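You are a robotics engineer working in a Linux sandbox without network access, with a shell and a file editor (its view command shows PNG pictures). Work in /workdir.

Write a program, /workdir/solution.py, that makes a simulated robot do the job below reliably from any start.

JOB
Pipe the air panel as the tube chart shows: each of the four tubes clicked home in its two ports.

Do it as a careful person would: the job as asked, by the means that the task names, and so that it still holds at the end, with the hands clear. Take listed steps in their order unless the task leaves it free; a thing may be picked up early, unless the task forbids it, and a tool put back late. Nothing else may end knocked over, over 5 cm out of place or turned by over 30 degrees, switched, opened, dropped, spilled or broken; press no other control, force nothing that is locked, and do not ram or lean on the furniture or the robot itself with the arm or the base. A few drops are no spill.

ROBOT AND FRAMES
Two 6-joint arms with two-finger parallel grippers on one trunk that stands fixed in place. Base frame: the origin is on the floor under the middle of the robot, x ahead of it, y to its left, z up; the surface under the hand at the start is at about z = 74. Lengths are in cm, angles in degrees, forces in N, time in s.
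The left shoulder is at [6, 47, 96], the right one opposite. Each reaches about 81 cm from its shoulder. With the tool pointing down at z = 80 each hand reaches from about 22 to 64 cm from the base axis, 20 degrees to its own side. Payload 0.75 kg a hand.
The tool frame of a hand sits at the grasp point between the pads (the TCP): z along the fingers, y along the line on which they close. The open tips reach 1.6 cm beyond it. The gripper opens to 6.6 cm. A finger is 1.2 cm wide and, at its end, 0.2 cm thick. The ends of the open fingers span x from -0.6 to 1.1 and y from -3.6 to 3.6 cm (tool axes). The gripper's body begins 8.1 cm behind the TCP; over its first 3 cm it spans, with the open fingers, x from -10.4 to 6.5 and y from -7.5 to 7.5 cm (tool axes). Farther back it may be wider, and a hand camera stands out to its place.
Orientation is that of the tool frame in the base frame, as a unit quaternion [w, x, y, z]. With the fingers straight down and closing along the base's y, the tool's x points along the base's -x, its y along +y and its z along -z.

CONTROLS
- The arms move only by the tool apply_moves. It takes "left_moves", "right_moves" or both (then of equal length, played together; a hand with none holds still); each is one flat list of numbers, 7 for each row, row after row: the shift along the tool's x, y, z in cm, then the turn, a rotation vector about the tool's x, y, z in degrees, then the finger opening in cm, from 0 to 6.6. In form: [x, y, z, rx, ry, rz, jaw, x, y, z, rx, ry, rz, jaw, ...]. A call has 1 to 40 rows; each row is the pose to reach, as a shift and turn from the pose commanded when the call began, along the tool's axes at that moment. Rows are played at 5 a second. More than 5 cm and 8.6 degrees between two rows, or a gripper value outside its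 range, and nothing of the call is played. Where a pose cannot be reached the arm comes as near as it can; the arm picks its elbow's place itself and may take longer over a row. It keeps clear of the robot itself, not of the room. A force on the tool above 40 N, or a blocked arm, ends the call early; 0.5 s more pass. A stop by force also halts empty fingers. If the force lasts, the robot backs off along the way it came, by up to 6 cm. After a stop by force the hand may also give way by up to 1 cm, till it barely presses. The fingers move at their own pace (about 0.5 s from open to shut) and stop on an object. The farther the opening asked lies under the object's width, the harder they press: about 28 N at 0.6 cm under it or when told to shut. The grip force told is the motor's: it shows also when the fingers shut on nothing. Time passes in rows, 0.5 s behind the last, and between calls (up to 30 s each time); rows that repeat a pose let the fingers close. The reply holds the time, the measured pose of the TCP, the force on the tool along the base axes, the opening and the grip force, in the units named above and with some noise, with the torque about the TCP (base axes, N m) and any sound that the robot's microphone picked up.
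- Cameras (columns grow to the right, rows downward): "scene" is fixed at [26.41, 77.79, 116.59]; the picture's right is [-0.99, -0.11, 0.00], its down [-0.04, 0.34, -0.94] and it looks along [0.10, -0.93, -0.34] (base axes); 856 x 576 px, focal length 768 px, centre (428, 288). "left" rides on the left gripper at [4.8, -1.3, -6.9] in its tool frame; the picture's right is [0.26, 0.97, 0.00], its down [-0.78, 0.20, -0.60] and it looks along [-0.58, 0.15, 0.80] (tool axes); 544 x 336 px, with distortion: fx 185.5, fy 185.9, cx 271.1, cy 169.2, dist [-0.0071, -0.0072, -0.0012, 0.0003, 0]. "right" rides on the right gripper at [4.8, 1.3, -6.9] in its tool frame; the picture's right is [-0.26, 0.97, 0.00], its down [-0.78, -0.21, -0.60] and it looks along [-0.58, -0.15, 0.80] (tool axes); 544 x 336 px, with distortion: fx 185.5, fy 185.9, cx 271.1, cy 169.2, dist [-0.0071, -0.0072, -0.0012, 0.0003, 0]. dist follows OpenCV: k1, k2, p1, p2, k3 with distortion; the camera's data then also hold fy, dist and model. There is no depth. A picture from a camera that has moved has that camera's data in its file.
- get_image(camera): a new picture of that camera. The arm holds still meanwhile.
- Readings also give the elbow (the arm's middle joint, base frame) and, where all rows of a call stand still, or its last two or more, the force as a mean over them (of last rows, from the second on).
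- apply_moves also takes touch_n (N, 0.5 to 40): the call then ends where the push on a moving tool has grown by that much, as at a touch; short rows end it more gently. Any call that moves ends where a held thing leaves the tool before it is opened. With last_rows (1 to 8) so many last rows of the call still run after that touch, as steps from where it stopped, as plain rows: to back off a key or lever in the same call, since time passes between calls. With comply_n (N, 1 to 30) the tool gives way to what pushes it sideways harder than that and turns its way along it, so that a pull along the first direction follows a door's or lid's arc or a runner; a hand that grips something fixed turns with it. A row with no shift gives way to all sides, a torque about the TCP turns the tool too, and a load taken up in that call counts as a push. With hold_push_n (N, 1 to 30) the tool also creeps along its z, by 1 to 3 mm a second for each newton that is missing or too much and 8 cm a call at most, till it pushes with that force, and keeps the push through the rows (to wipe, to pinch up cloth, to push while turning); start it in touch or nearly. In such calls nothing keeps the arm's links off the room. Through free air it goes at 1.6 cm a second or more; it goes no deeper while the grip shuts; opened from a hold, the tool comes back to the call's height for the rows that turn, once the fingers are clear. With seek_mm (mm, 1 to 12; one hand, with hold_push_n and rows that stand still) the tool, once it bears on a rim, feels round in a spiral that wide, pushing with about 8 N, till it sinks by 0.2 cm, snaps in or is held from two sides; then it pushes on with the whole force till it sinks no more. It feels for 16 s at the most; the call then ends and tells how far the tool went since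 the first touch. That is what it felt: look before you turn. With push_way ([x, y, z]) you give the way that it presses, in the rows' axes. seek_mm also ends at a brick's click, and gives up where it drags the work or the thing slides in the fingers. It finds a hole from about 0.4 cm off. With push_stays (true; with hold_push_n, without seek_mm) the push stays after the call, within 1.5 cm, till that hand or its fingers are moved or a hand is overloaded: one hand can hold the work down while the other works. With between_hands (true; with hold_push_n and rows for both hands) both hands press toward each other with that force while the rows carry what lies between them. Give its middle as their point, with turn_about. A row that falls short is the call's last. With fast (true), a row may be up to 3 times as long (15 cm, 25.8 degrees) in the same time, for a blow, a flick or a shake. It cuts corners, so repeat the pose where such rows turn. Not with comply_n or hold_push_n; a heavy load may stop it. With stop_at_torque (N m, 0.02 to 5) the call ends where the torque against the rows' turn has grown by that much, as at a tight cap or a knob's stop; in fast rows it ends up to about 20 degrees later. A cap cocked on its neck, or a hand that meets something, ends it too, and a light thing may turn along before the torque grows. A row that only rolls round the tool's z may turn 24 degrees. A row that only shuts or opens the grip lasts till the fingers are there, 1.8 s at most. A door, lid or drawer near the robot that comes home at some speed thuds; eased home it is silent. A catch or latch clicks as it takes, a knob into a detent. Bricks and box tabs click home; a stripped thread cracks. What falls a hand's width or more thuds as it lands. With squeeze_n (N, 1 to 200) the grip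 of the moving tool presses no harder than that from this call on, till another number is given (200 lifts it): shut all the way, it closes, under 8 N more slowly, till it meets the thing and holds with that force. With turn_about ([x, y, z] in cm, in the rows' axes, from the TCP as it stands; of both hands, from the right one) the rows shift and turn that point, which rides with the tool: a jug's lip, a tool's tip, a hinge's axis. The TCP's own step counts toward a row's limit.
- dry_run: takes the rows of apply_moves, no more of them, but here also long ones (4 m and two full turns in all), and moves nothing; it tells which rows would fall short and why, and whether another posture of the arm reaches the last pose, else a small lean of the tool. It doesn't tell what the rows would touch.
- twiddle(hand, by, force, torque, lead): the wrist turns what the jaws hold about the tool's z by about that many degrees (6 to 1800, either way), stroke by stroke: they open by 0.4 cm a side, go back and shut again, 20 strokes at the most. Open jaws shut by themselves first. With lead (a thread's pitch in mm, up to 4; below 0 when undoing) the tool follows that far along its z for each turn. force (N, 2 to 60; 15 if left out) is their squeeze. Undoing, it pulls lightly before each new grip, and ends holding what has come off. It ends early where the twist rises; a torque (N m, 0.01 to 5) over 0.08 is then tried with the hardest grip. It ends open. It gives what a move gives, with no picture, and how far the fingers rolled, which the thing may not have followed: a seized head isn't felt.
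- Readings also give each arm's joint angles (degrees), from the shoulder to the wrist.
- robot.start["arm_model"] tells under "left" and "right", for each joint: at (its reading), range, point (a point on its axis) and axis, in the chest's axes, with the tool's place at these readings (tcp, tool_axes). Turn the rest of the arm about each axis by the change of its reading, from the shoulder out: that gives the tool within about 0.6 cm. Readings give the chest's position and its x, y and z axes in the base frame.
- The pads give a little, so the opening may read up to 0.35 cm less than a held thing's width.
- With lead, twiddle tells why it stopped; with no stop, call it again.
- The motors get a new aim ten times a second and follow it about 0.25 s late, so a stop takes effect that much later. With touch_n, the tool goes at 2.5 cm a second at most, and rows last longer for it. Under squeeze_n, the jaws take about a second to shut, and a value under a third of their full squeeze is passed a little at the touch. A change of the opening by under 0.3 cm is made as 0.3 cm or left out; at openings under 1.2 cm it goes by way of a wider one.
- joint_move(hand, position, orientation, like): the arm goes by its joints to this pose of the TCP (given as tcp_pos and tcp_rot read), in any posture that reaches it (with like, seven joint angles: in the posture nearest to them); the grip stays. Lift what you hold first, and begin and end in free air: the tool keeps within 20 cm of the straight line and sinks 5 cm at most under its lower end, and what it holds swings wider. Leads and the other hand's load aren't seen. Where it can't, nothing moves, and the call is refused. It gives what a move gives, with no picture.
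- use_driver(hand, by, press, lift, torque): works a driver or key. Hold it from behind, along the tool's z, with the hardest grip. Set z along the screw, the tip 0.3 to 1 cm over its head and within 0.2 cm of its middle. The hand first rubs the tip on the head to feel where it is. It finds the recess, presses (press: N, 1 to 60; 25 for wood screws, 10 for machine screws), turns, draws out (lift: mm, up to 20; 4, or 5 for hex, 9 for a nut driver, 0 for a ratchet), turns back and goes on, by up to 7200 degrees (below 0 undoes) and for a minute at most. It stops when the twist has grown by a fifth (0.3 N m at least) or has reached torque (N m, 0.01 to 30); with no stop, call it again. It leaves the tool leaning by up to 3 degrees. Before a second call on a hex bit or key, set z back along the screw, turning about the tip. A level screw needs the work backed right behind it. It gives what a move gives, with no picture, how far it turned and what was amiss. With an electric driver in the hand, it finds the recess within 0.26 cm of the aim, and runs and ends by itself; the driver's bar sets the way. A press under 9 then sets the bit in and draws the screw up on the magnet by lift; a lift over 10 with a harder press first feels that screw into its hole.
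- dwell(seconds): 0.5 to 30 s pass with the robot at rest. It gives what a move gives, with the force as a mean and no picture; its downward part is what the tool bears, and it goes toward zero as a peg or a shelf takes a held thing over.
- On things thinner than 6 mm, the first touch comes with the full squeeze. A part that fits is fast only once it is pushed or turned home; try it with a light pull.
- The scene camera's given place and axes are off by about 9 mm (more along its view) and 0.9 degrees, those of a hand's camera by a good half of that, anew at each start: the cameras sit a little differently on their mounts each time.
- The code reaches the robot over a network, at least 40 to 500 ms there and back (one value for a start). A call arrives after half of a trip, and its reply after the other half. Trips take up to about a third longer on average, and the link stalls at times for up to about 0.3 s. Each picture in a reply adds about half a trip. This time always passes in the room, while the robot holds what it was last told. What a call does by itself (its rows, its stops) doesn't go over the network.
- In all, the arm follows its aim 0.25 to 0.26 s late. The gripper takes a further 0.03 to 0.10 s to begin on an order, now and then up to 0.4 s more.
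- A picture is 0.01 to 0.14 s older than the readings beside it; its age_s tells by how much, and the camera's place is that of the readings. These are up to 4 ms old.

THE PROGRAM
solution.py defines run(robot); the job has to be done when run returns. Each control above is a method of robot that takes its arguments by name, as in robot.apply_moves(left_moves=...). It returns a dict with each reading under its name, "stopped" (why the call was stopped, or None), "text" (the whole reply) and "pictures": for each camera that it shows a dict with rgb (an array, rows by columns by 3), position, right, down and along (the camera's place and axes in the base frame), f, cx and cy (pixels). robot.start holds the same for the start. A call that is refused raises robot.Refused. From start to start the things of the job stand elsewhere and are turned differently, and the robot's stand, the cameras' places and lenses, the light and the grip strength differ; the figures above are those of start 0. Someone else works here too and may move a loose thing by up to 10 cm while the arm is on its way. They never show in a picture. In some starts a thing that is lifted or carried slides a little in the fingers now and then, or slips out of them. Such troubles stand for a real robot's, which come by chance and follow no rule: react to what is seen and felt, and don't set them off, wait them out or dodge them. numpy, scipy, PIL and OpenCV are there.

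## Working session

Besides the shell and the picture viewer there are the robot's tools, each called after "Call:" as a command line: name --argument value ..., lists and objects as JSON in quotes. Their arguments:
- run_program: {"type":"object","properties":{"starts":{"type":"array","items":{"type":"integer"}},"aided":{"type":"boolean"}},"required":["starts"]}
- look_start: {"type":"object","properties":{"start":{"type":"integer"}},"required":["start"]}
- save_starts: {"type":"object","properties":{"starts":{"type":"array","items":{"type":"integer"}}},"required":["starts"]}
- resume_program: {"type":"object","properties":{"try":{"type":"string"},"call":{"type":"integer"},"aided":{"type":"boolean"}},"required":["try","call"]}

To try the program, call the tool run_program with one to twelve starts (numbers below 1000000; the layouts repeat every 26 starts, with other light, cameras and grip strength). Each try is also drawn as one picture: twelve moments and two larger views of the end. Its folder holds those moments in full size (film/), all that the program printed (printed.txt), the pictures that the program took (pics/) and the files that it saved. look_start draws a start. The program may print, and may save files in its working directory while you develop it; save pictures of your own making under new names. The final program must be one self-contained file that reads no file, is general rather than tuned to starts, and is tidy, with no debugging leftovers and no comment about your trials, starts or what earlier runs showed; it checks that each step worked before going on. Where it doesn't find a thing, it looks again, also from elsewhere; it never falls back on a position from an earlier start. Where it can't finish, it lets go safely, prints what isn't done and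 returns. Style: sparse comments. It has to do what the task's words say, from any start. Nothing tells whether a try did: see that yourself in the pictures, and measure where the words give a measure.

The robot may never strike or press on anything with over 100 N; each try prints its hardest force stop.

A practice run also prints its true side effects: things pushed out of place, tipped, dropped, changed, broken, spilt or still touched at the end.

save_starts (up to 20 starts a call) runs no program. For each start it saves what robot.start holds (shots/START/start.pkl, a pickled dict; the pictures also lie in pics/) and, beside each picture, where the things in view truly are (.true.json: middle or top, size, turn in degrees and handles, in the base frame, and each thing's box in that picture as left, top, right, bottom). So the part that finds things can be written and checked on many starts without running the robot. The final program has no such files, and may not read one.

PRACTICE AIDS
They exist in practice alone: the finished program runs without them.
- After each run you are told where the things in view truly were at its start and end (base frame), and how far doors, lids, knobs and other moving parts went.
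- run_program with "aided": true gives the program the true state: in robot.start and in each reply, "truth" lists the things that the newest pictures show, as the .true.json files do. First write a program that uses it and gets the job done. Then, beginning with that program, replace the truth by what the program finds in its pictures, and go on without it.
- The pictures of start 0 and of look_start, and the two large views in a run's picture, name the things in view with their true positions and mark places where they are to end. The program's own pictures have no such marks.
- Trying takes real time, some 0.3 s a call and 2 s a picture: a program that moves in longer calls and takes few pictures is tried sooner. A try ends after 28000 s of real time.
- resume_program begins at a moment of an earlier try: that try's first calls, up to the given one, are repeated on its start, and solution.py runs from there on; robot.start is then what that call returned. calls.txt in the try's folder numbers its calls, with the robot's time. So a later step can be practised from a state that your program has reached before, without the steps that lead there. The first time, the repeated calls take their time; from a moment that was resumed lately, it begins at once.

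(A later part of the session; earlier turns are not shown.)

Call:
run_program --starts '[336,337,338,339,340,341,347,348,353,359,360,349]'

```text
start 336: the program ran to its end; ended at 829 s after 443 calls; force stops 0; side effects: none; picture: runs/034_start336/film.png
truly, at the start (base frame, cm): blue air tube middle [33.5, 11.8, 74.4]; blue tube plug middle [30.9, 28.0, 74.7], turned 17.0 degrees; blue tube plug middle [35.9, -4.4, 74.7], turned 17.0 degrees; yellow air tube middle [25.0, 10.2, 74.4]; yellow tube plug middle [25.4, 26.6, 74.7], turned 5.0 degrees; yellow tube plug middle [24.1, -6.2, 74.7], turned 5.0 degrees; red air tube middle [37.7, 3.8, 74.4]; red tube plug middle [38.1, 20.2, 74.7], turned 5.0 degrees; red tube plug middle [37.3, -12.6, 74.7], turned 2.0 degrees; green air tube middle [29.6, -2.3, 74.4]; green tube plug middle [30.8, 14.0, 74.7], turned 31.0 degrees; green tube plug middle [27.9, -18.6, 74.7], turned 6.0 degrees; stepped seal middle [38.5, -39.5, 74.5], turned -90.0 degrees; magnet ring middle [28.5, -39.5, 74.4], turned -90.0 degrees; cylinder barrel middle [50.0, -39.5, 78.8], turned -90.0 degrees; service box middle [40.5, 52.5, 75.8], turned -90.0 degrees
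truly, at the end (base frame, cm): blue air tube middle [51.9, 14.2, 88.1]; blue tube plug middle [55.7, 21.0, 80.2], turned 173.0 degrees; blue tube plug middle [47.3, 7.0, 80.2], turned 22.0 degrees; yellow air tube middle [47.2, 16.4, 88.7]; yellow tube plug middle [47.3, 11.5, 80.2], turned -62.0 degrees; yellow tube plug middle [47.3, 21.0, 80.2], turned 22.0 degrees; red air tube middle [51.7, 2.5, 88.7]; red tube plug middle [47.3, 2.5, 80.2], turned -159.0 degrees; red tube plug middle [55.7, 2.0, 80.2], turned 6.0 degrees; green air tube middle [51.8, -6.4, 88.6]; green tube plug middle [47.3, -2.0, 80.2], turned -157.0 degrees; green tube plug middle [55.7, -11.0, 80.2], turned 22.0 degrees; magnet ring middle [28.5, -39.5, 74.4], turned -90.0 degrees; stepped seal middle [38.5, -39.5, 74.5], turned -90.0 degrees; cylinder barrel middle [50.0, -39.5, 78.8], turned -90.0 degrees
All four tubes are clicked home.

start 337: the program ran to its end; ended at 744 s after 418 calls; force stops 0; side effects: none; picture: runs/034_start337/film.png
truly, at the start (base frame, cm): blue air tube middle [32.0, -7.4, 74.4]; blue tube plug middle [30.9, 8.9, 74.7], turned 167.0 degrees; blue tube plug middle [34.5, -23.6, 74.7], turned 162.0 degrees; yellow air tube middle [25.7, -6.2, 74.4]; yellow tube plug middle [27.2, 10.1, 74.7], turned 1.0 degrees; yellow tube plug middle [23.7, -22.5, 74.7], turned 1.0 degrees; red air tube middle [39.1, -1.1, 74.4]; red tube plug middle [36.8, 15.1, 74.7], turned -166.0 degrees; red tube plug middle [40.2, -17.4, 74.7], turned 4.0 degrees; green air tube middle [30.7, -6.0, 74.7]; green tube plug middle [35.1, 9.6, 74.7], turned -24.0 degrees; green tube plug middle [30.2, -22.3, 74.8], turned -175.0 degrees; service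 box middle [40.5, 37.5, 75.8], turned -90.0 degrees; cylinder barrel middle [50.0, -54.5, 78.8], turned -90.0 degrees; stepped seal middle [38.5, -54.5, 74.5], turned -90.0 degrees; magnet ring middle [28.5, -54.5, 74.4], turned -90.0 degrees
truly, at the end (base frame, cm): blue air tube middle [51.8, -0.9, 88.1]; blue tube plug middle [55.7, 6.0, 80.2], turned -166.0 degrees; blue tube plug middle [47.3, -8.0, 80.2], turned -27.0 degrees; yellow air tube middle [47.9, 1.2, 88.8]; yellow tube plug middle [47.3, 6.0, 80.2], turned 109.0 degrees; yellow tube plug middle [47.3, -3.5, 80.2], turned 51.0 degrees; red air tube middle [51.6, -12.7, 88.8]; red tube plug middle [47.3, -12.5, 80.2], turned 158.0 degrees; red tube plug middle [55.7, -13.0, 80.2], turned 106.0 degrees; green air tube middle [51.9, -21.6, 88.7]; green tube plug middle [47.3, -17.0, 80.2], turned 136.0 degrees; green tube plug middle [55.7, -26.0, 80.2], turned 7.0 degrees; service box middle [40.5, 37.5, 75.8], turned -90.0 degrees; magnet ring middle [28.5, -54.5, 74.4], turned -90.0 degrees; stepped seal middle [38.5, -54.5, 74.5], turned -90.0 degrees
All four tubes are clicked home.

start 338: the program ran to its end; ended at 855 s after 488 calls; force stops 0; side effects: none; picture: runs/034_start338/film.png
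truly, at the start (base frame, cm): blue air tube middle [34.2, -13.1, 74.4]; blue tube plug middle [33.2, 3.3, 74.7], turned 11.0 degrees; blue tube plug middle [35.0, -29.5, 74.7], turned 11.0 degrees; yellow air tube middle [29.2, 4.8, 74.6]; yellow tube plug middle [33.4, 20.7, 74.7], turned -7.0 degrees; yellow tube plug middle [24.8, -11.0, 74.8], turned 78.0 degrees; red air tube middle [38.2, -6.0, 74.4]; red tube plug middle [38.3, 10.4, 74.7], turned 5.0 degrees; red tube plug middle [38.1, -22.4, 74.7], turned 3.0 degrees; green air tube middle [26.5, -5.5, 74.4]; green tube plug middle [27.1, 10.9, 74.7], turned 57.0 degrees; green tube plug middle [25.3, -21.8, 74.7], turned 6.0 degrees; cylinder barrel middle [50.0, -44.5, 78.8], turned -90.0 degrees; stepped seal middle [38.5, -44.5, 74.5], turned -90.0 degrees; magnet ring middle [28.5, -44.5, 74.4], turned -90.0 degrees; service box middle [40.5, 47.5, 75.8], turned -90.0 degrees
truly, at the end (base frame, cm): blue air tube middle [51.9, 9.2, 88.1]; blue tube plug middle [55.7, 16.0, 80.2], turned -166.0 degrees; blue tube plug middle [47.3, 2.0, 80.2], turned 22.0 degrees; yellow air tube middle [47.3, 11.1, 88.7]; yellow tube plug middle [47.3, 16.0, 80.2], turned -138.0 degrees; yellow tube plug middle [47.3, 6.5, 80.2], turned -46.0 degrees; red air tube middle [51.7, -2.7, 88.7]; red tube plug middle [47.3, -2.5, 80.2], turned -154.0 degrees; red tube plug middle [55.7, -3.0, 80.2], turned -81.0 degrees; green air tube middle [51.7, -11.6, 88.6]; green tube plug middle [47.3, -7.0, 80.2], turned -154.0 degrees; green tube plug middle [55.7, -16.0, 80.2], turned -2.0 degrees; magnet ring middle [28.5, -44.5, 74.4], turned -90.0 degrees; stepped seal middle [38.5, -44.5, 74.5], turned -90.0 degrees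; cylinder barrel middle [50.0, -44.5, 78.8], turned -90.0 degrees; service box middle [40.5, 47.5, 75.8], turned -90.0 degrees
red tube: the plug has slid in the fingers
All four tubes are clicked home.

start 339: the program ran to its end; ended at 987 s after 510 calls; force stops 0; side effects: none; picture: runs/034_start339/film.png
truly, at the start (base frame, cm): blue air tube middle [33.6, 8.8, 74.4]; blue tube plug middle [33.6, 25.2, 74.7], turned 6.0 degrees; blue tube plug middle [33.6, -7.6, 74.7], turned 4.0 degrees; yellow air tube middle [35.0, -1.2, 74.7]; yellow tube plug middle [31.6, 14.9, 74.8], turned 98.0 degrees; yellow tube plug middle [37.6, -17.3, 74.7], turned 152.0 degrees; red air tube middle [40.1, 15.6, 74.4]; red tube plug middle [40.8, 32.0, 74.7], turned 3.0 degrees; red tube plug middle [39.4, -0.8, 74.7], turned 1.0 degrees; green air tube middle [29.5, 1.8, 74.4]; green tube plug middle [28.2, 18.1, 74.7], turned 56.0 degrees; green tube plug middle [30.2, -14.6, 74.7], turned 14.0 degrees; service box middle [40.5, 57.5, 75.8], turned -90.0 degrees; stepped seal middle [38.5, -34.5, 74.5], turned -90.0 degrees; magnet ring middle [28.5, -34.5, 74.4], turned -90.0 degrees; cylinder barrel middle [50.0, -34.5, 78.8], turned -90.0 degrees
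truly, at the end (base frame, cm): blue air tube middle [51.8, 19.0, 88.2]; blue tube plug middle [55.7, 26.0, 80.2], turned 134.0 degrees; blue tube plug middle [47.3, 12.0, 80.2], turned 24.0 degrees; yellow air tube middle [48.5, 20.3, 88.6]; yellow tube plug middle [47.3, 26.0, 80.2], turned -120.0 degrees; yellow tube plug middle [47.3, 16.5, 80.2], turned -21.0 degrees; red air tube middle [51.7, 7.4, 88.7]; red tube plug middle [47.3, 7.5, 80.2], turned -161.0 degrees; red tube plug middle [55.7, 7.0, 80.2], turned 28.0 degrees; green air tube middle [51.6, -1.6, 88.6]; green tube plug middle [47.3, 3.0, 80.2], turned -158.0 degrees; green tube plug middle [55.7, -6.0, 80.2], turned -33.0 degrees; magnet ring middle [28.5, -34.5, 74.4], turned -90.0 degrees; stepped seal middle [38.5, -34.5, 74.5], turned -90.0 degrees; cylinder barrel middle [50.0, -34.5, 78.8], turned -90.0 degrees
green tube: the plug has slid in the fingers
All four tubes are clicked home.

start 340: the program ran to its end; ended at 1006 s after 513 calls; force stops 0; side effects: none; picture: runs/034_start340/film.png
truly, at the start (base frame, cm): blue air tube middle [35.4, -17.8, 74.7]; blue tube plug middle [35.2, -1.4, 74.8], turned 87.0 degrees; blue tube plug middle [36.6, -34.1, 74.7], turned 3.0 degrees; yellow air tube middle [33.0, -0.8, 74.4]; yellow tube plug middle [33.8, 15.6, 74.7], turned 3.0 degrees; yellow tube plug middle [31.5, -17.1, 74.7], turned 0.0 degrees; red air tube middle [35.9, -8.2, 74.4]; red tube plug middle [40.0, 7.7, 74.8], turned 168.0 degrees; red tube plug middle [31.3, -23.9, 74.8], turned -15.0 degrees; green air tube middle [52.9, 3.9, 77.0]; green tube plug middle [40.2, -4.9, 75.3], turned -63.0 degrees; green tube plug middle [66.2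, 13.0, 74.8], turned 128.0 degrees; cylinder barrel middle [50.0, -49.5, 78.8], turned -90.0 degrees; stepped seal middle [38.5, -49.5, 74.5], turned -90.0 degrees; magnet ring middle [28.5, -49.5, 74.4], turned -90.0 degrees; service box middle [40.5, 42.5, 75.8], turned -90.0 degrees
truly, at the end (base frame, cm): blue air tube middle [52.0, 3.9, 88.1]; blue tube plug middle [55.7, 11.0, 80.2], turned 165.0 degrees; blue tube plug middle [47.3, -3.0, 80.2], turned -13.0 degrees; yellow air tube middle [47.9, 5.8, 88.6]; yellow tube plug middle [47.3, 1.5, 80.2], turned -148.0 degrees; yellow tube plug middle [47.3, 11.0, 80.2], turned -10.0 degrees; red air tube middle [51.7, -7.8, 88.8]; red tube plug middle [47.3, -7.5, 80.2], turned 141.0 degrees; red tube plug middle [55.7, -8.0, 80.2], turned 67.0 degrees; green air tube middle [51.5, -16.5, 88.6]; green tube plug middle [47.3, -12.0, 80.2], turned -46.0 degrees; green tube plug middle [55.7, -21.0, 80.2], turned -63.0 degrees; magnet ring middle [28.5, -49.5, 74.4], turned -90.0 degrees; stepped seal middle [38.5, -49.5, 74.5], turned -90.0 degrees; service box middle [40.5, 42.5, 75.8], turned -90.0 degrees; cylinder barrel middle [50.0, -49.5, 78.8], turned -90.0 degrees
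All four tubes are clicked home.

start 341: the program ran to its end; ended at 966 s after 543 calls; force stops 0; side effects: none; picture: runs/034_start341/film.png
truly, at the start (base frame, cm): blue air tube middle [33.8, 8.7, 74.7]; blue tube plug middle [34.8, 25.0, 74.7], turned -4.0 degrees; blue tube plug middle [32.5, -7.7, 74.8], turned 88.0 degrees; yellow air tube middle [25.2, -1.4, 74.4]; yellow tube plug middle [25.7, 15.0, 74.7], turned 4.0 degrees; yellow tube plug middle [24.0, -17.8, 74.7], turned 5.0 degrees; red air tube middle [38.5, -11.7, 74.4]; red tube plug middle [39.8, 4.6, 74.7], turned 2.0 degrees; red tube plug middle [37.1, -28.1, 74.7], turned -1.0 degrees; green air tube middle [34.1, -2.2, 74.4]; green tube plug middle [31.8, 14.1, 74.7], turned -173.0 degrees; green tube plug middle [36.5, -18.4, 74.7], turned 11.0 degrees; magnet ring middle [28.5, -44.5, 74.4], turned -90.0 degrees; stepped seal middle [38.5, -44.5, 74.5], turned -90.0 degrees; cylinder barrel middle [50.0, -44.5, 78.8], turned -90.0 degrees; tube chart middle [72.7, -6.8, 87.3], turned -93.0 degrees
truly, at the end (base frame, cm): blue air tube middle [51.8, 9.1, 88.1]; blue tube plug middle [55.7, 16.0, 80.2], turned 154.0 degrees; blue tube plug middle [47.3, 2.0, 80.2], turned 20.0 degrees; yellow air tube middle [47.1, 11.1, 88.7]; yellow tube plug middle [47.3, 16.0, 80.2], turned -133.0 degrees; yellow tube plug middle [47.3, 6.5, 80.2], turned -80.0 degrees; red air tube middle [51.8, -2.8, 88.8]; red tube plug middle [47.3, -2.5, 80.2], turned -158.0 degrees; red tube plug middle [55.7, -3.0, 80.2], turned 7.0 degrees; green air tube middle [51.7, -11.6, 88.6]; green tube plug middle [47.3, -7.0, 80.2], turned -158.0 degrees; green tube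 plug middle [55.7, -16.0, 80.2], turned 0.0 degrees; magnet ring middle [28.5, -44.5, 74.4], turned -90.0 degrees; stepped seal middle [38.5, -44.5, 74.5], turned -90.0 degrees; cylinder barrel middle [50.0, -44.5, 78.8], turned -90.0 degrees; service box middle [40.5, 47.5, 75.8], turned -90.0 degrees
yellow tube: the stem did not go in
All four tubes are clicked home.

start 347: the program ran to its end; ended at 917 s after 448 calls; force stops 0; side effects: none; picture: runs/034_start347/film.png
truly, at the start (base frame, cm): blue air tube middle [33.8, -16.7, 74.4]; blue tube plug middle [34.9, -0.3, 74.7], turned 4.0 degrees; blue tube plug middle [32.7, -33.0, 74.7], turned 4.0 degrees; yellow air tube middle [31.0, 0.7, 74.4]; yellow tube plug middle [29.4, 17.1, 74.7], turned 12.0 degrees; yellow tube plug middle [32.0, -15.6, 74.7], turned 12.0 degrees; red air tube middle [38.9, -0.6, 74.4]; red tube plug middle [37.6, 15.8, 74.7], turned 10.0 degrees; red tube plug middle [40.1, -16.9, 74.7], turned 8.0 degrees; green air tube middle [27.7, -14.4, 74.4]; green tube plug middle [28.0, 2.0, 74.7], turned 52.0 degrees; green tube plug middle [26.9, -30.8, 74.7], turned 9.0 degrees; cylinder barrel middle [50.0, -49.5, 78.8], turned -90.0 degrees; stepped seal middle [38.5, -49.5, 74.5], turned -90.0 degrees; service box middle [40.5, 42.5, 75.8], turned -90.0 degrees; magnet ring middle [28.5, -49.5, 74.4], turned -90.0 degrees
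truly, at the end (base frame, cm): blue air tube middle [51.8, 4.0, 88.1]; blue tube plug middle [55.7, 11.1, 80.2], turned 157.0 degrees; blue tube plug middle [47.3, -3.0, 80.2], turned -22.0 degrees; yellow air tube middle [47.6, 5.9, 88.7]; yellow tube plug middle [47.3, 1.5, 80.2], turned -94.0 degrees; yellow tube plug middle [47.3, 11.0, 80.2], turned -25.0 degrees; red air tube middle [51.4, -8.0, 88.9]; red tube plug middle [47.3, -7.5, 80.2], turned 100.0 degrees; red tube plug middle [55.7, -8.0, 80.2], turned 178.0 degrees; green air tube middle [51.9, -16.3, 88.7]; green tube plug middle [47.3, -12.0, 80.2], turned 151.0 degrees; green tube plug middle [55.7, -21.0, 80.2], turned 90.0 degrees; magnet ring middle [28.5, -49.5, 74.4], turned -90.0 degrees; stepped seal middle [38.5, -49.5, 74.5], turned -90.0 degrees; service box middle [40.5, 42.5, 75.8], turned -90.0 degrees; cylinder barrel middle [50.0, -49.5, 78.8], turned -90.0 degrees
All four tubes are clicked home.

start 348: the program ran to its end; ended at 878 s after 460 calls; force stops 0; side effects: none; picture: runs/034_start348/film.png
truly, at the start (base frame, cm): blue air tube middle [33.6, -19.0, 74.4]; blue tube plug middle [33.9, -2.6, 74.7], turned 6.0 degrees; blue tube plug middle [33.1, -35.4, 74.7], turned 7.0 degrees; yellow air tube middle [24.0, -14.5, 74.4]; yellow tube plug middle [24.4, 1.9, 74.7], turned 5.0 degrees; yellow tube plug middle [22.9, -30.9, 74.7], turned 5.0 degrees; red air tube middle [39.6, -12.0, 74.4]; red tube plug middle [39.4, 4.5, 74.7], turned 7.0 degrees; red tube plug middle [39.8, -28.4, 74.7], turned 4.0 degrees; green air tube middle [30.4, -3.8, 74.4]; green tube plug middle [32.2, 12.5, 74.7], turned 46.0 degrees; green tube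 plug middle [28.0, -20.1, 74.7], turned 3.0 degrees; cylinder barrel middle [50.0, -54.5, 78.8], turned -90.0 degrees; stepped seal middle [38.5, -54.5, 74.5], turned -90.0 degrees; magnet ring middle [28.5, -54.5, 74.4], turned -90.0 degrees; service box middle [40.5, 37.5, 75.8], turned -90.0 degrees
truly, at the end (base frame, cm): blue air tube middle [51.8, -0.9, 88.1]; blue tube plug middle [55.7, 6.0, 80.2], turned 171.0 degrees; blue tube plug middle [47.3, -8.0, 80.2], turned 21.0 degrees; yellow air tube middle [47.3, 1.1, 88.7]; yellow tube plug middle [47.3, -3.5, 80.2], turned -61.0 degrees; yellow tube plug middle [47.3, 6.0, 80.2], turned 10.0 degrees; red air tube middle [51.7, -12.6, 88.7]; red tube plug middle [47.3, -12.5, 80.2], turned -160.0 degrees; red tube plug middle [55.7, -13.0, 80.2], turned 15.0 degrees; green air tube middle [51.6, -21.7, 88.6]; green tube plug middle [47.3, -17.0, 80.2], turned -158.0 degrees; green tube plug middle [55.7, -26.0, 80.2], turned -12.0 degrees; service box middle [40.5, 37.5, 75.8], turned -90.0 degrees; magnet ring middle [28.5, -54.5, 74.4], turned -90.0 degrees; stepped seal middle [38.5, -54.5, 74.5], turned -90.0 degrees
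red tube: the plug is not where it was
All four tubes are clicked home.

start 353: the program ran to its end; ended at 857 s after 443 calls; force stops 0; side effects: none; picture: runs/034_start353/film.png
truly, at the start (base frame, cm): blue air tube middle [35.1, 4.3, 74.4]; blue tube plug middle [35.5, 20.7, 74.7], turned 6.0 degrees; blue tube plug middle [34.6, -12.1, 74.7], turned 6.0 degrees; yellow air tube middle [29.4, 19.3, 74.4]; yellow tube plug middle [32.2, 35.4, 74.7], turned -3.0 degrees; yellow tube plug middle [25.9, 3.2, 74.7], turned -4.0 degrees; red air tube middle [38.5, 15.4, 74.4]; red tube plug middle [37.1, 31.8, 74.7], turned 11.0 degrees; red tube plug middle [39.9, -0.9, 74.7], turned 9.0 degrees; green air tube middle [30.6, 7.7, 74.5]; green tube plug middle [29.2, 24.1, 74.8], turned 94.0 degrees; green tube plug middle [31.1, -8.6, 74.7], turned 10.0 degrees; stepped seal middle [38.5, -34.5, 74.5], turned -90.0 degrees; magnet ring middle [28.5, -34.5, 74.4], turned -90.0 degrees; cylinder barrel middle [50.0, -34.5, 78.8], turned -90.0 degrees; tube chart middle [72.6, 12.5, 87.3], turned -85.0 degrees
truly, at the end (base frame, cm): blue air tube middle [51.9, 19.0, 88.1]; blue tube plug middle [55.7, 26.0, 80.2], turned 150.0 degrees; blue tube plug middle [47.3, 12.0, 80.2], turned 2.0 degrees; yellow air tube middle [47.9, 21.3, 88.8]; yellow tube plug middle [47.3, 26.0, 80.2], turned 130.0 degrees; yellow tube plug middle [47.3, 16.5, 80.2], turned 45.0 degrees; red air tube middle [51.5, 7.1, 88.9]; red tube plug middle [47.3, 7.5, 80.2], turned 105.0 degrees; red tube plug middle [55.7, 7.0, 80.2], turned 161.0 degrees; green air tube middle [51.7, -1.7, 88.6]; green tube plug middle [47.3, 3.0, 80.2], turned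 177.0 degrees; green tube plug middle [55.7, -6.0, 80.2], turned -50.0 degrees; magnet ring middle [28.5, -34.5, 74.4], turned -90.0 degrees; stepped seal middle [38.5, -34.5, 74.5], turned -90.0 degrees; cylinder barrel middle [50.0, -34.5, 78.8], turned -90.0 degrees
All four tubes are clicked home.

start 359: the program ran to its end; ended at 965 s after 480 calls; force stops 0; side effects: none; picture: runs/034_start359/film.png
truly, at the start (base frame, cm): blue air tube middle [34.3, -4.6, 74.4]; blue tube plug middle [35.3, 11.8, 74.7], turned 40.0 degrees; blue tube plug middle [33.1, -20.9, 74.7], turned 6.0 degrees; yellow air tube middle [27.9, 0.6, 74.4]; yellow tube plug middle [30.3, 16.9, 74.7], turned -2.0 degrees; yellow tube plug middle [24.9, -15.5, 74.7], turned -2.0 degrees; red air tube middle [35.6, -12.6, 74.4]; red tube plug middle [36.6, 3.8, 74.7], turned 4.0 degrees; red tube plug middle [34.4, -28.9, 74.7], turned 3.0 degrees; green air tube middle [37.1, -17.2, 74.8]; green tube plug middle [31.5, -1.8, 74.8], turned -171.0 degrees; green tube plug middle [42.4, -32.8, 74.7], turned 19.0 degrees; cylinder barrel middle [50.0, -49.5, 78.8], turned -90.0 degrees; stepped seal middle [38.5, -49.5, 74.5], turned -90.0 degrees; magnet ring middle [28.5, -49.5, 74.4], turned -90.0 degrees; tube chart middle [72.9, -10.0, 87.3], turned -86.0 degrees
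truly, at the end (base frame, cm): blue air tube middle [51.9, 4.1, 88.1]; blue tube plug middle [55.7, 11.0, 80.2], turned -162.0 degrees; blue tube plug middle [47.3, -3.0, 80.2], turned -13.0 degrees; yellow air tube middle [47.1, 6.1, 88.7]; yellow tube plug middle [47.3, 11.0, 80.2], turned 165.0 degrees; yellow tube plug middle [47.3, 1.5, 80.2], turned -110.0 degrees; red air tube middle [52.0, -7.5, 88.7]; red tube plug middle [55.7, -8.0, 80.4], turned 26.0 degrees; red tube plug middle [47.3, -7.5, 80.2], turned -16.0 degrees; green air tube middle [52.0, -16.3, 88.7]; green tube plug middle [47.3, -12.0, 80.2], turned 147.0 degrees; green tube plug middle [55.7, -21.0, 80.2], turned 89.0 degrees; magnet ring middle [28.5, -49.5, 74.4], turned -90.0 degrees; stepped seal middle [38.5, -49.5, 74.5], turned -90.0 degrees; service box middle [40.5, 42.5, 75.8], turned -90.0 degrees; cylinder barrel middle [50.0, -49.5, 78.8], turned -90.0 degrees
All four tubes are clicked home.

start 360: the program ran to its end; ended at 754 s after 447 calls; force stops 0; side effects: none; picture: runs/034_start360/film.png
truly, at the start (base frame, cm): blue air tube middle [33.7, 6.3, 74.4]; blue tube plug middle [35.3, 22.6, 74.7], turned 2.0 degrees; blue tube plug middle [32.1, -10.0, 74.7], turned 3.0 degrees; yellow air tube middle [24.3, 3.9, 74.4]; yellow tube plug middle [22.9, 20.3, 74.7], turned 11.0 degrees; yellow tube plug middle [25.0, -12.4, 74.7], turned 11.0 degrees; red air tube middle [38.9, 5.1, 74.4]; red tube plug middle [39.1, 21.5, 74.7], turned 5.0 degrees; red tube plug middle [38.7, -11.3, 74.7], turned 3.0 degrees; green air tube middle [29.0, -11.1, 74.4]; green tube plug middle [31.5, 5.1, 74.7], turned 44.0 degrees; green tube plug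 middle [26.0, -27.2, 74.7], turned 1.0 degrees; magnet ring middle [28.5, -44.5, 74.4], turned -90.0 degrees; stepped seal middle [38.5, -44.5, 74.5], turned -90.0 degrees; cylinder barrel middle [50.0, -44.5, 78.8], turned -90.0 degrees; service box middle [40.5, 47.5, 75.8], turned -90.0 degrees
truly, at the end (base frame, cm): blue air tube middle [51.7, 9.3, 88.1]; blue tube plug middle [55.7, 16.0, 80.2], turned -161.0 degrees; blue tube plug middle [47.3, 2.0, 80.2], turned 28.0 degrees; yellow air tube middle [47.1, 11.4, 88.7]; yellow tube plug middle [47.3, 6.5, 80.2], turned -42.0 degrees; yellow tube plug middle [47.3, 16.0, 80.2], turned 23.0 degrees; red air tube middle [51.6, -2.7, 88.8]; red tube plug middle [47.3, -2.5, 80.2], turned 159.0 degrees; red tube plug middle [55.7, -3.0, 80.2], turned 86.0 degrees; green air tube middle [51.4, -11.8, 88.6]; green tube plug middle [47.3, -7.0, 80.2], turned -158.0 degrees; green tube plug middle [55.7, -16.0, 80.2], turned -26.0 degrees; magnet ring middle [28.5, -44.5, 74.4], turned -90.0 degrees; stepped seal middle [38.5, -44.5, 74.5], turned -90.0 degrees; cylinder barrel middle [50.0, -44.5, 78.8], turned -90.0 degrees; service box middle [40.5, 47.5, 75.8], turned -90.0 degrees
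green tube: the plug has slid in the fingers
All four tubes are clicked home.

start 349: the program ran to its end; ended at 1084 s after 596 calls; force stops 0; side effects: none; picture: runs/034_start349/film.png
truly, at the start (base frame, cm): blue air tube middle [41.6, 7.3, 76.9]; blue tube plug middle [38.5, 21.2, 74.7], turned -10.0 degrees; blue tube plug middle [53.1, 0.0, 75.8], turned -118.0 degrees; yellow air tube middle [28.3, 2.0, 74.7]; yellow tube plug middle [23.7, 17.3, 74.7], turned 4.0 degrees; yellow tube plug middle [38.3, -10.4, 74.8], turned -134.0 degrees; red air tube middle [35.1, 1.0, 74.4]; red tube plug middle [35.2, 17.4, 74.7], turned -5.0 degrees; red tube plug middle [35.8, -15.3, 74.7], turned 4.0 degrees; green air tube middle [27.3, -6.1, 74.4]; green tube plug middle [30.1, 10.1, 74.7], turned 144.0 degrees; green tube plug middle [24.0, -22.2, 74.7], turned 60.0 degrees; cylinder barrel middle [50.0, -44.5, 78.8], turned -90.0 degrees; stepped seal middle [38.5, -44.5, 74.5], turned -90.0 degrees; magnet ring middle [28.5, -44.5, 74.4], turned -90.0 degrees
truly, at the end (base frame, cm): blue air tube middle [52.3, 9.1, 88.2]; blue tube plug middle [47.3, 2.0, 80.2], turned -162.0 degrees; blue tube plug middle [55.7, 16.0, 80.2], turned -17.0 degrees; yellow air tube middle [49.4, 10.6, 88.0]; yellow tube plug middle [47.3, 6.5, 80.2], turned 151.0 degrees; yellow tube plug middle [47.3, 16.0, 80.2], turned 7.0 degrees; red air tube middle [51.8, -2.5, 88.8]; red tube plug middle [47.3, -2.5, 80.2], turned 161.0 degrees; red tube plug middle [55.7, -3.0, 80.2], turned 52.0 degrees; green air tube middle [51.6, -11.7, 88.6]; green tube plug middle [47.3, -7.0, 80.2], turned -156.0 degrees; green tube plug middle [55.7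, -16.0, 80.2], turned -13.0 degrees; magnet ring middle [28.5, -44.5, 74.4], turned -90.0 degrees; stepped seal middle [38.5, -44.5, 74.5], turned -90.0 degrees; cylinder barrel middle [50.0, -44.5, 78.8], turned -90.0 degrees; service box middle [40.5, 47.5, 75.8], turned -90.0 degrees
All four tubes are clicked home.
```

```bash
cd /workdir; for d in runs/034_*; do echo -n "$(grep -c 'heard: snap' $d/notes.txt) "; done; echo; grep -h 'heard' runs/034_*/notes.txt | sed 's/.*heard//' | sort | uniq -c; awk '/==== pipe .* red .*PUSH/{f=1;print;next} /====/{f=0} f' runs/034_start359/notes.txt | grep -v 'look\|path\|found\|prio' | cut -c1-170; grep -n 'seat\|heights\|again' runs/034_start359/notes.txt
```

```text
8 8 8 8 8 8 8 8 8 8 7 8 
     95 : snap']
117 p32 234s ==== pipe right red [37.34 -23.96 74.76] 60 [0.00 0.00 -1.00] PUSH 7.04 0
122 p33 250s   plug [37.16 -24.17 75.32] [0.26 -0.96 -0.00] 0.79 off [-1.63 0.68 2.91] [0.25 0.54 4.11]
124 p34 253s   plug [37.16 -24.21 75.62] [0.24 -0.97 -0.00] 0.75 off [0.08 0.02 -0.27] [0.27 0.28 -0.86]
125 p34 257s   down [0.04 -0.11 0.34]
126 p34 259s   down [-0.16 0.03 -0.15] [-1.30 -2.30 1.50]
127 p34 261s   grip 1.39
129 p35 263s   held [0.10 -0.02 1.38] 46.13 [60] free [0.10 -0.02 1.38] 46.58 0.74 1.39
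129 p35 263s insert PUSH 70
133 p37 271s   held [0.07 -0.03 1.40] 45.60 [49, 29] free [0.07 -0.03 1.41] 42.93 0.60 1.39
133 p37 271s   tip [0.15 -0.54 2.52] tilt 0.64
136 p39 274s   held [0.10 -0.01 1.39] 45.84 [53, 29] free [0.14 -0.02 1.35] 50.32 0.67 1.39
136 p39 274s   tip [-0.22 -0.25 0.64] tilt 1.07
136 p39 274s   spot 0.00 0.00
137 p39 278s     at [0.02 0.25 0.35]
138 p39 281s     at [0.13 0.02 0.35]
139 p39 283s     at [-0.01 0.01 0.35]
140 p39 286s    peck [-0.11 -0.02 -0.15] [-4.70 -3.50 3.90]
141 p39 289s     in [-0.09 -0.15 -0.43] [2.30 2.30 4.80] 0
142 p39 292s     in [-0.07 -0.16 -0.53] [-1.60 -0.40 6.20] 0
143 p39 294s     in [-0.08 -0.18 -0.74] [-2.30 -1.30 4.90] 0
144 p39 297s     in [-0.06 -0.16 -0.78] [-6.30 -2.90 8.50] 0
145 p39 300s     in [-0.08 -0.18 -0.77] [5.90 5.70 0.30] 1
147 p41 300s   held [0.11 0.00 1.40] 45.73 [49, 30] free [0.02 -0.03 1.53] 48.45 0.70 1.37
147 p41 300s   in [-0.07 -0.17 -0.73] 2.09
151 p42 309s   stands [0.02 -0.16 0.75] [-0.01 0.09 -1.00] 0.81
151 p42 309s   heel [0.01 -0.12 -0.01]
154 p42 317s   press 10 [-0.03 -0.04 0.24] [2.30 2.10 12.40] 0.57
155 p42 320s   press 17 [-0.01 0.03 0.06] [-0.90 -0.20 17.20] 0.57
156 p42 323s   press 22 [-0.02 0.05 -0.01] [2.30 2.90 21.00] 0.57
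157 p42 327s   press 26 [-0.04 0.04 -0.15] [8.40 6.50 24.60] 0.57
158 p42 330s   press 29 [-0.06 0.05 -0.25] [3.80 5.20 26.60] 0.57
162 p43 338s   stands [-0.06 -0.11 0.24] [0.00 0.03 -1.00] 0.69
265:277 p74 562s   seat P 0
313:331 p88 668s   seat P 0
359:379 p102 762s   seat P 0
360:379 p102 762s   seat AIR 0
361:379 p102 762s   seat X 0
411:432 p116 869s   seat PUSH 0
412:432 p116 869s   seat X 0
457:480 p130 964s   seat A 0
458:480 p130 964s   seat X 0
```

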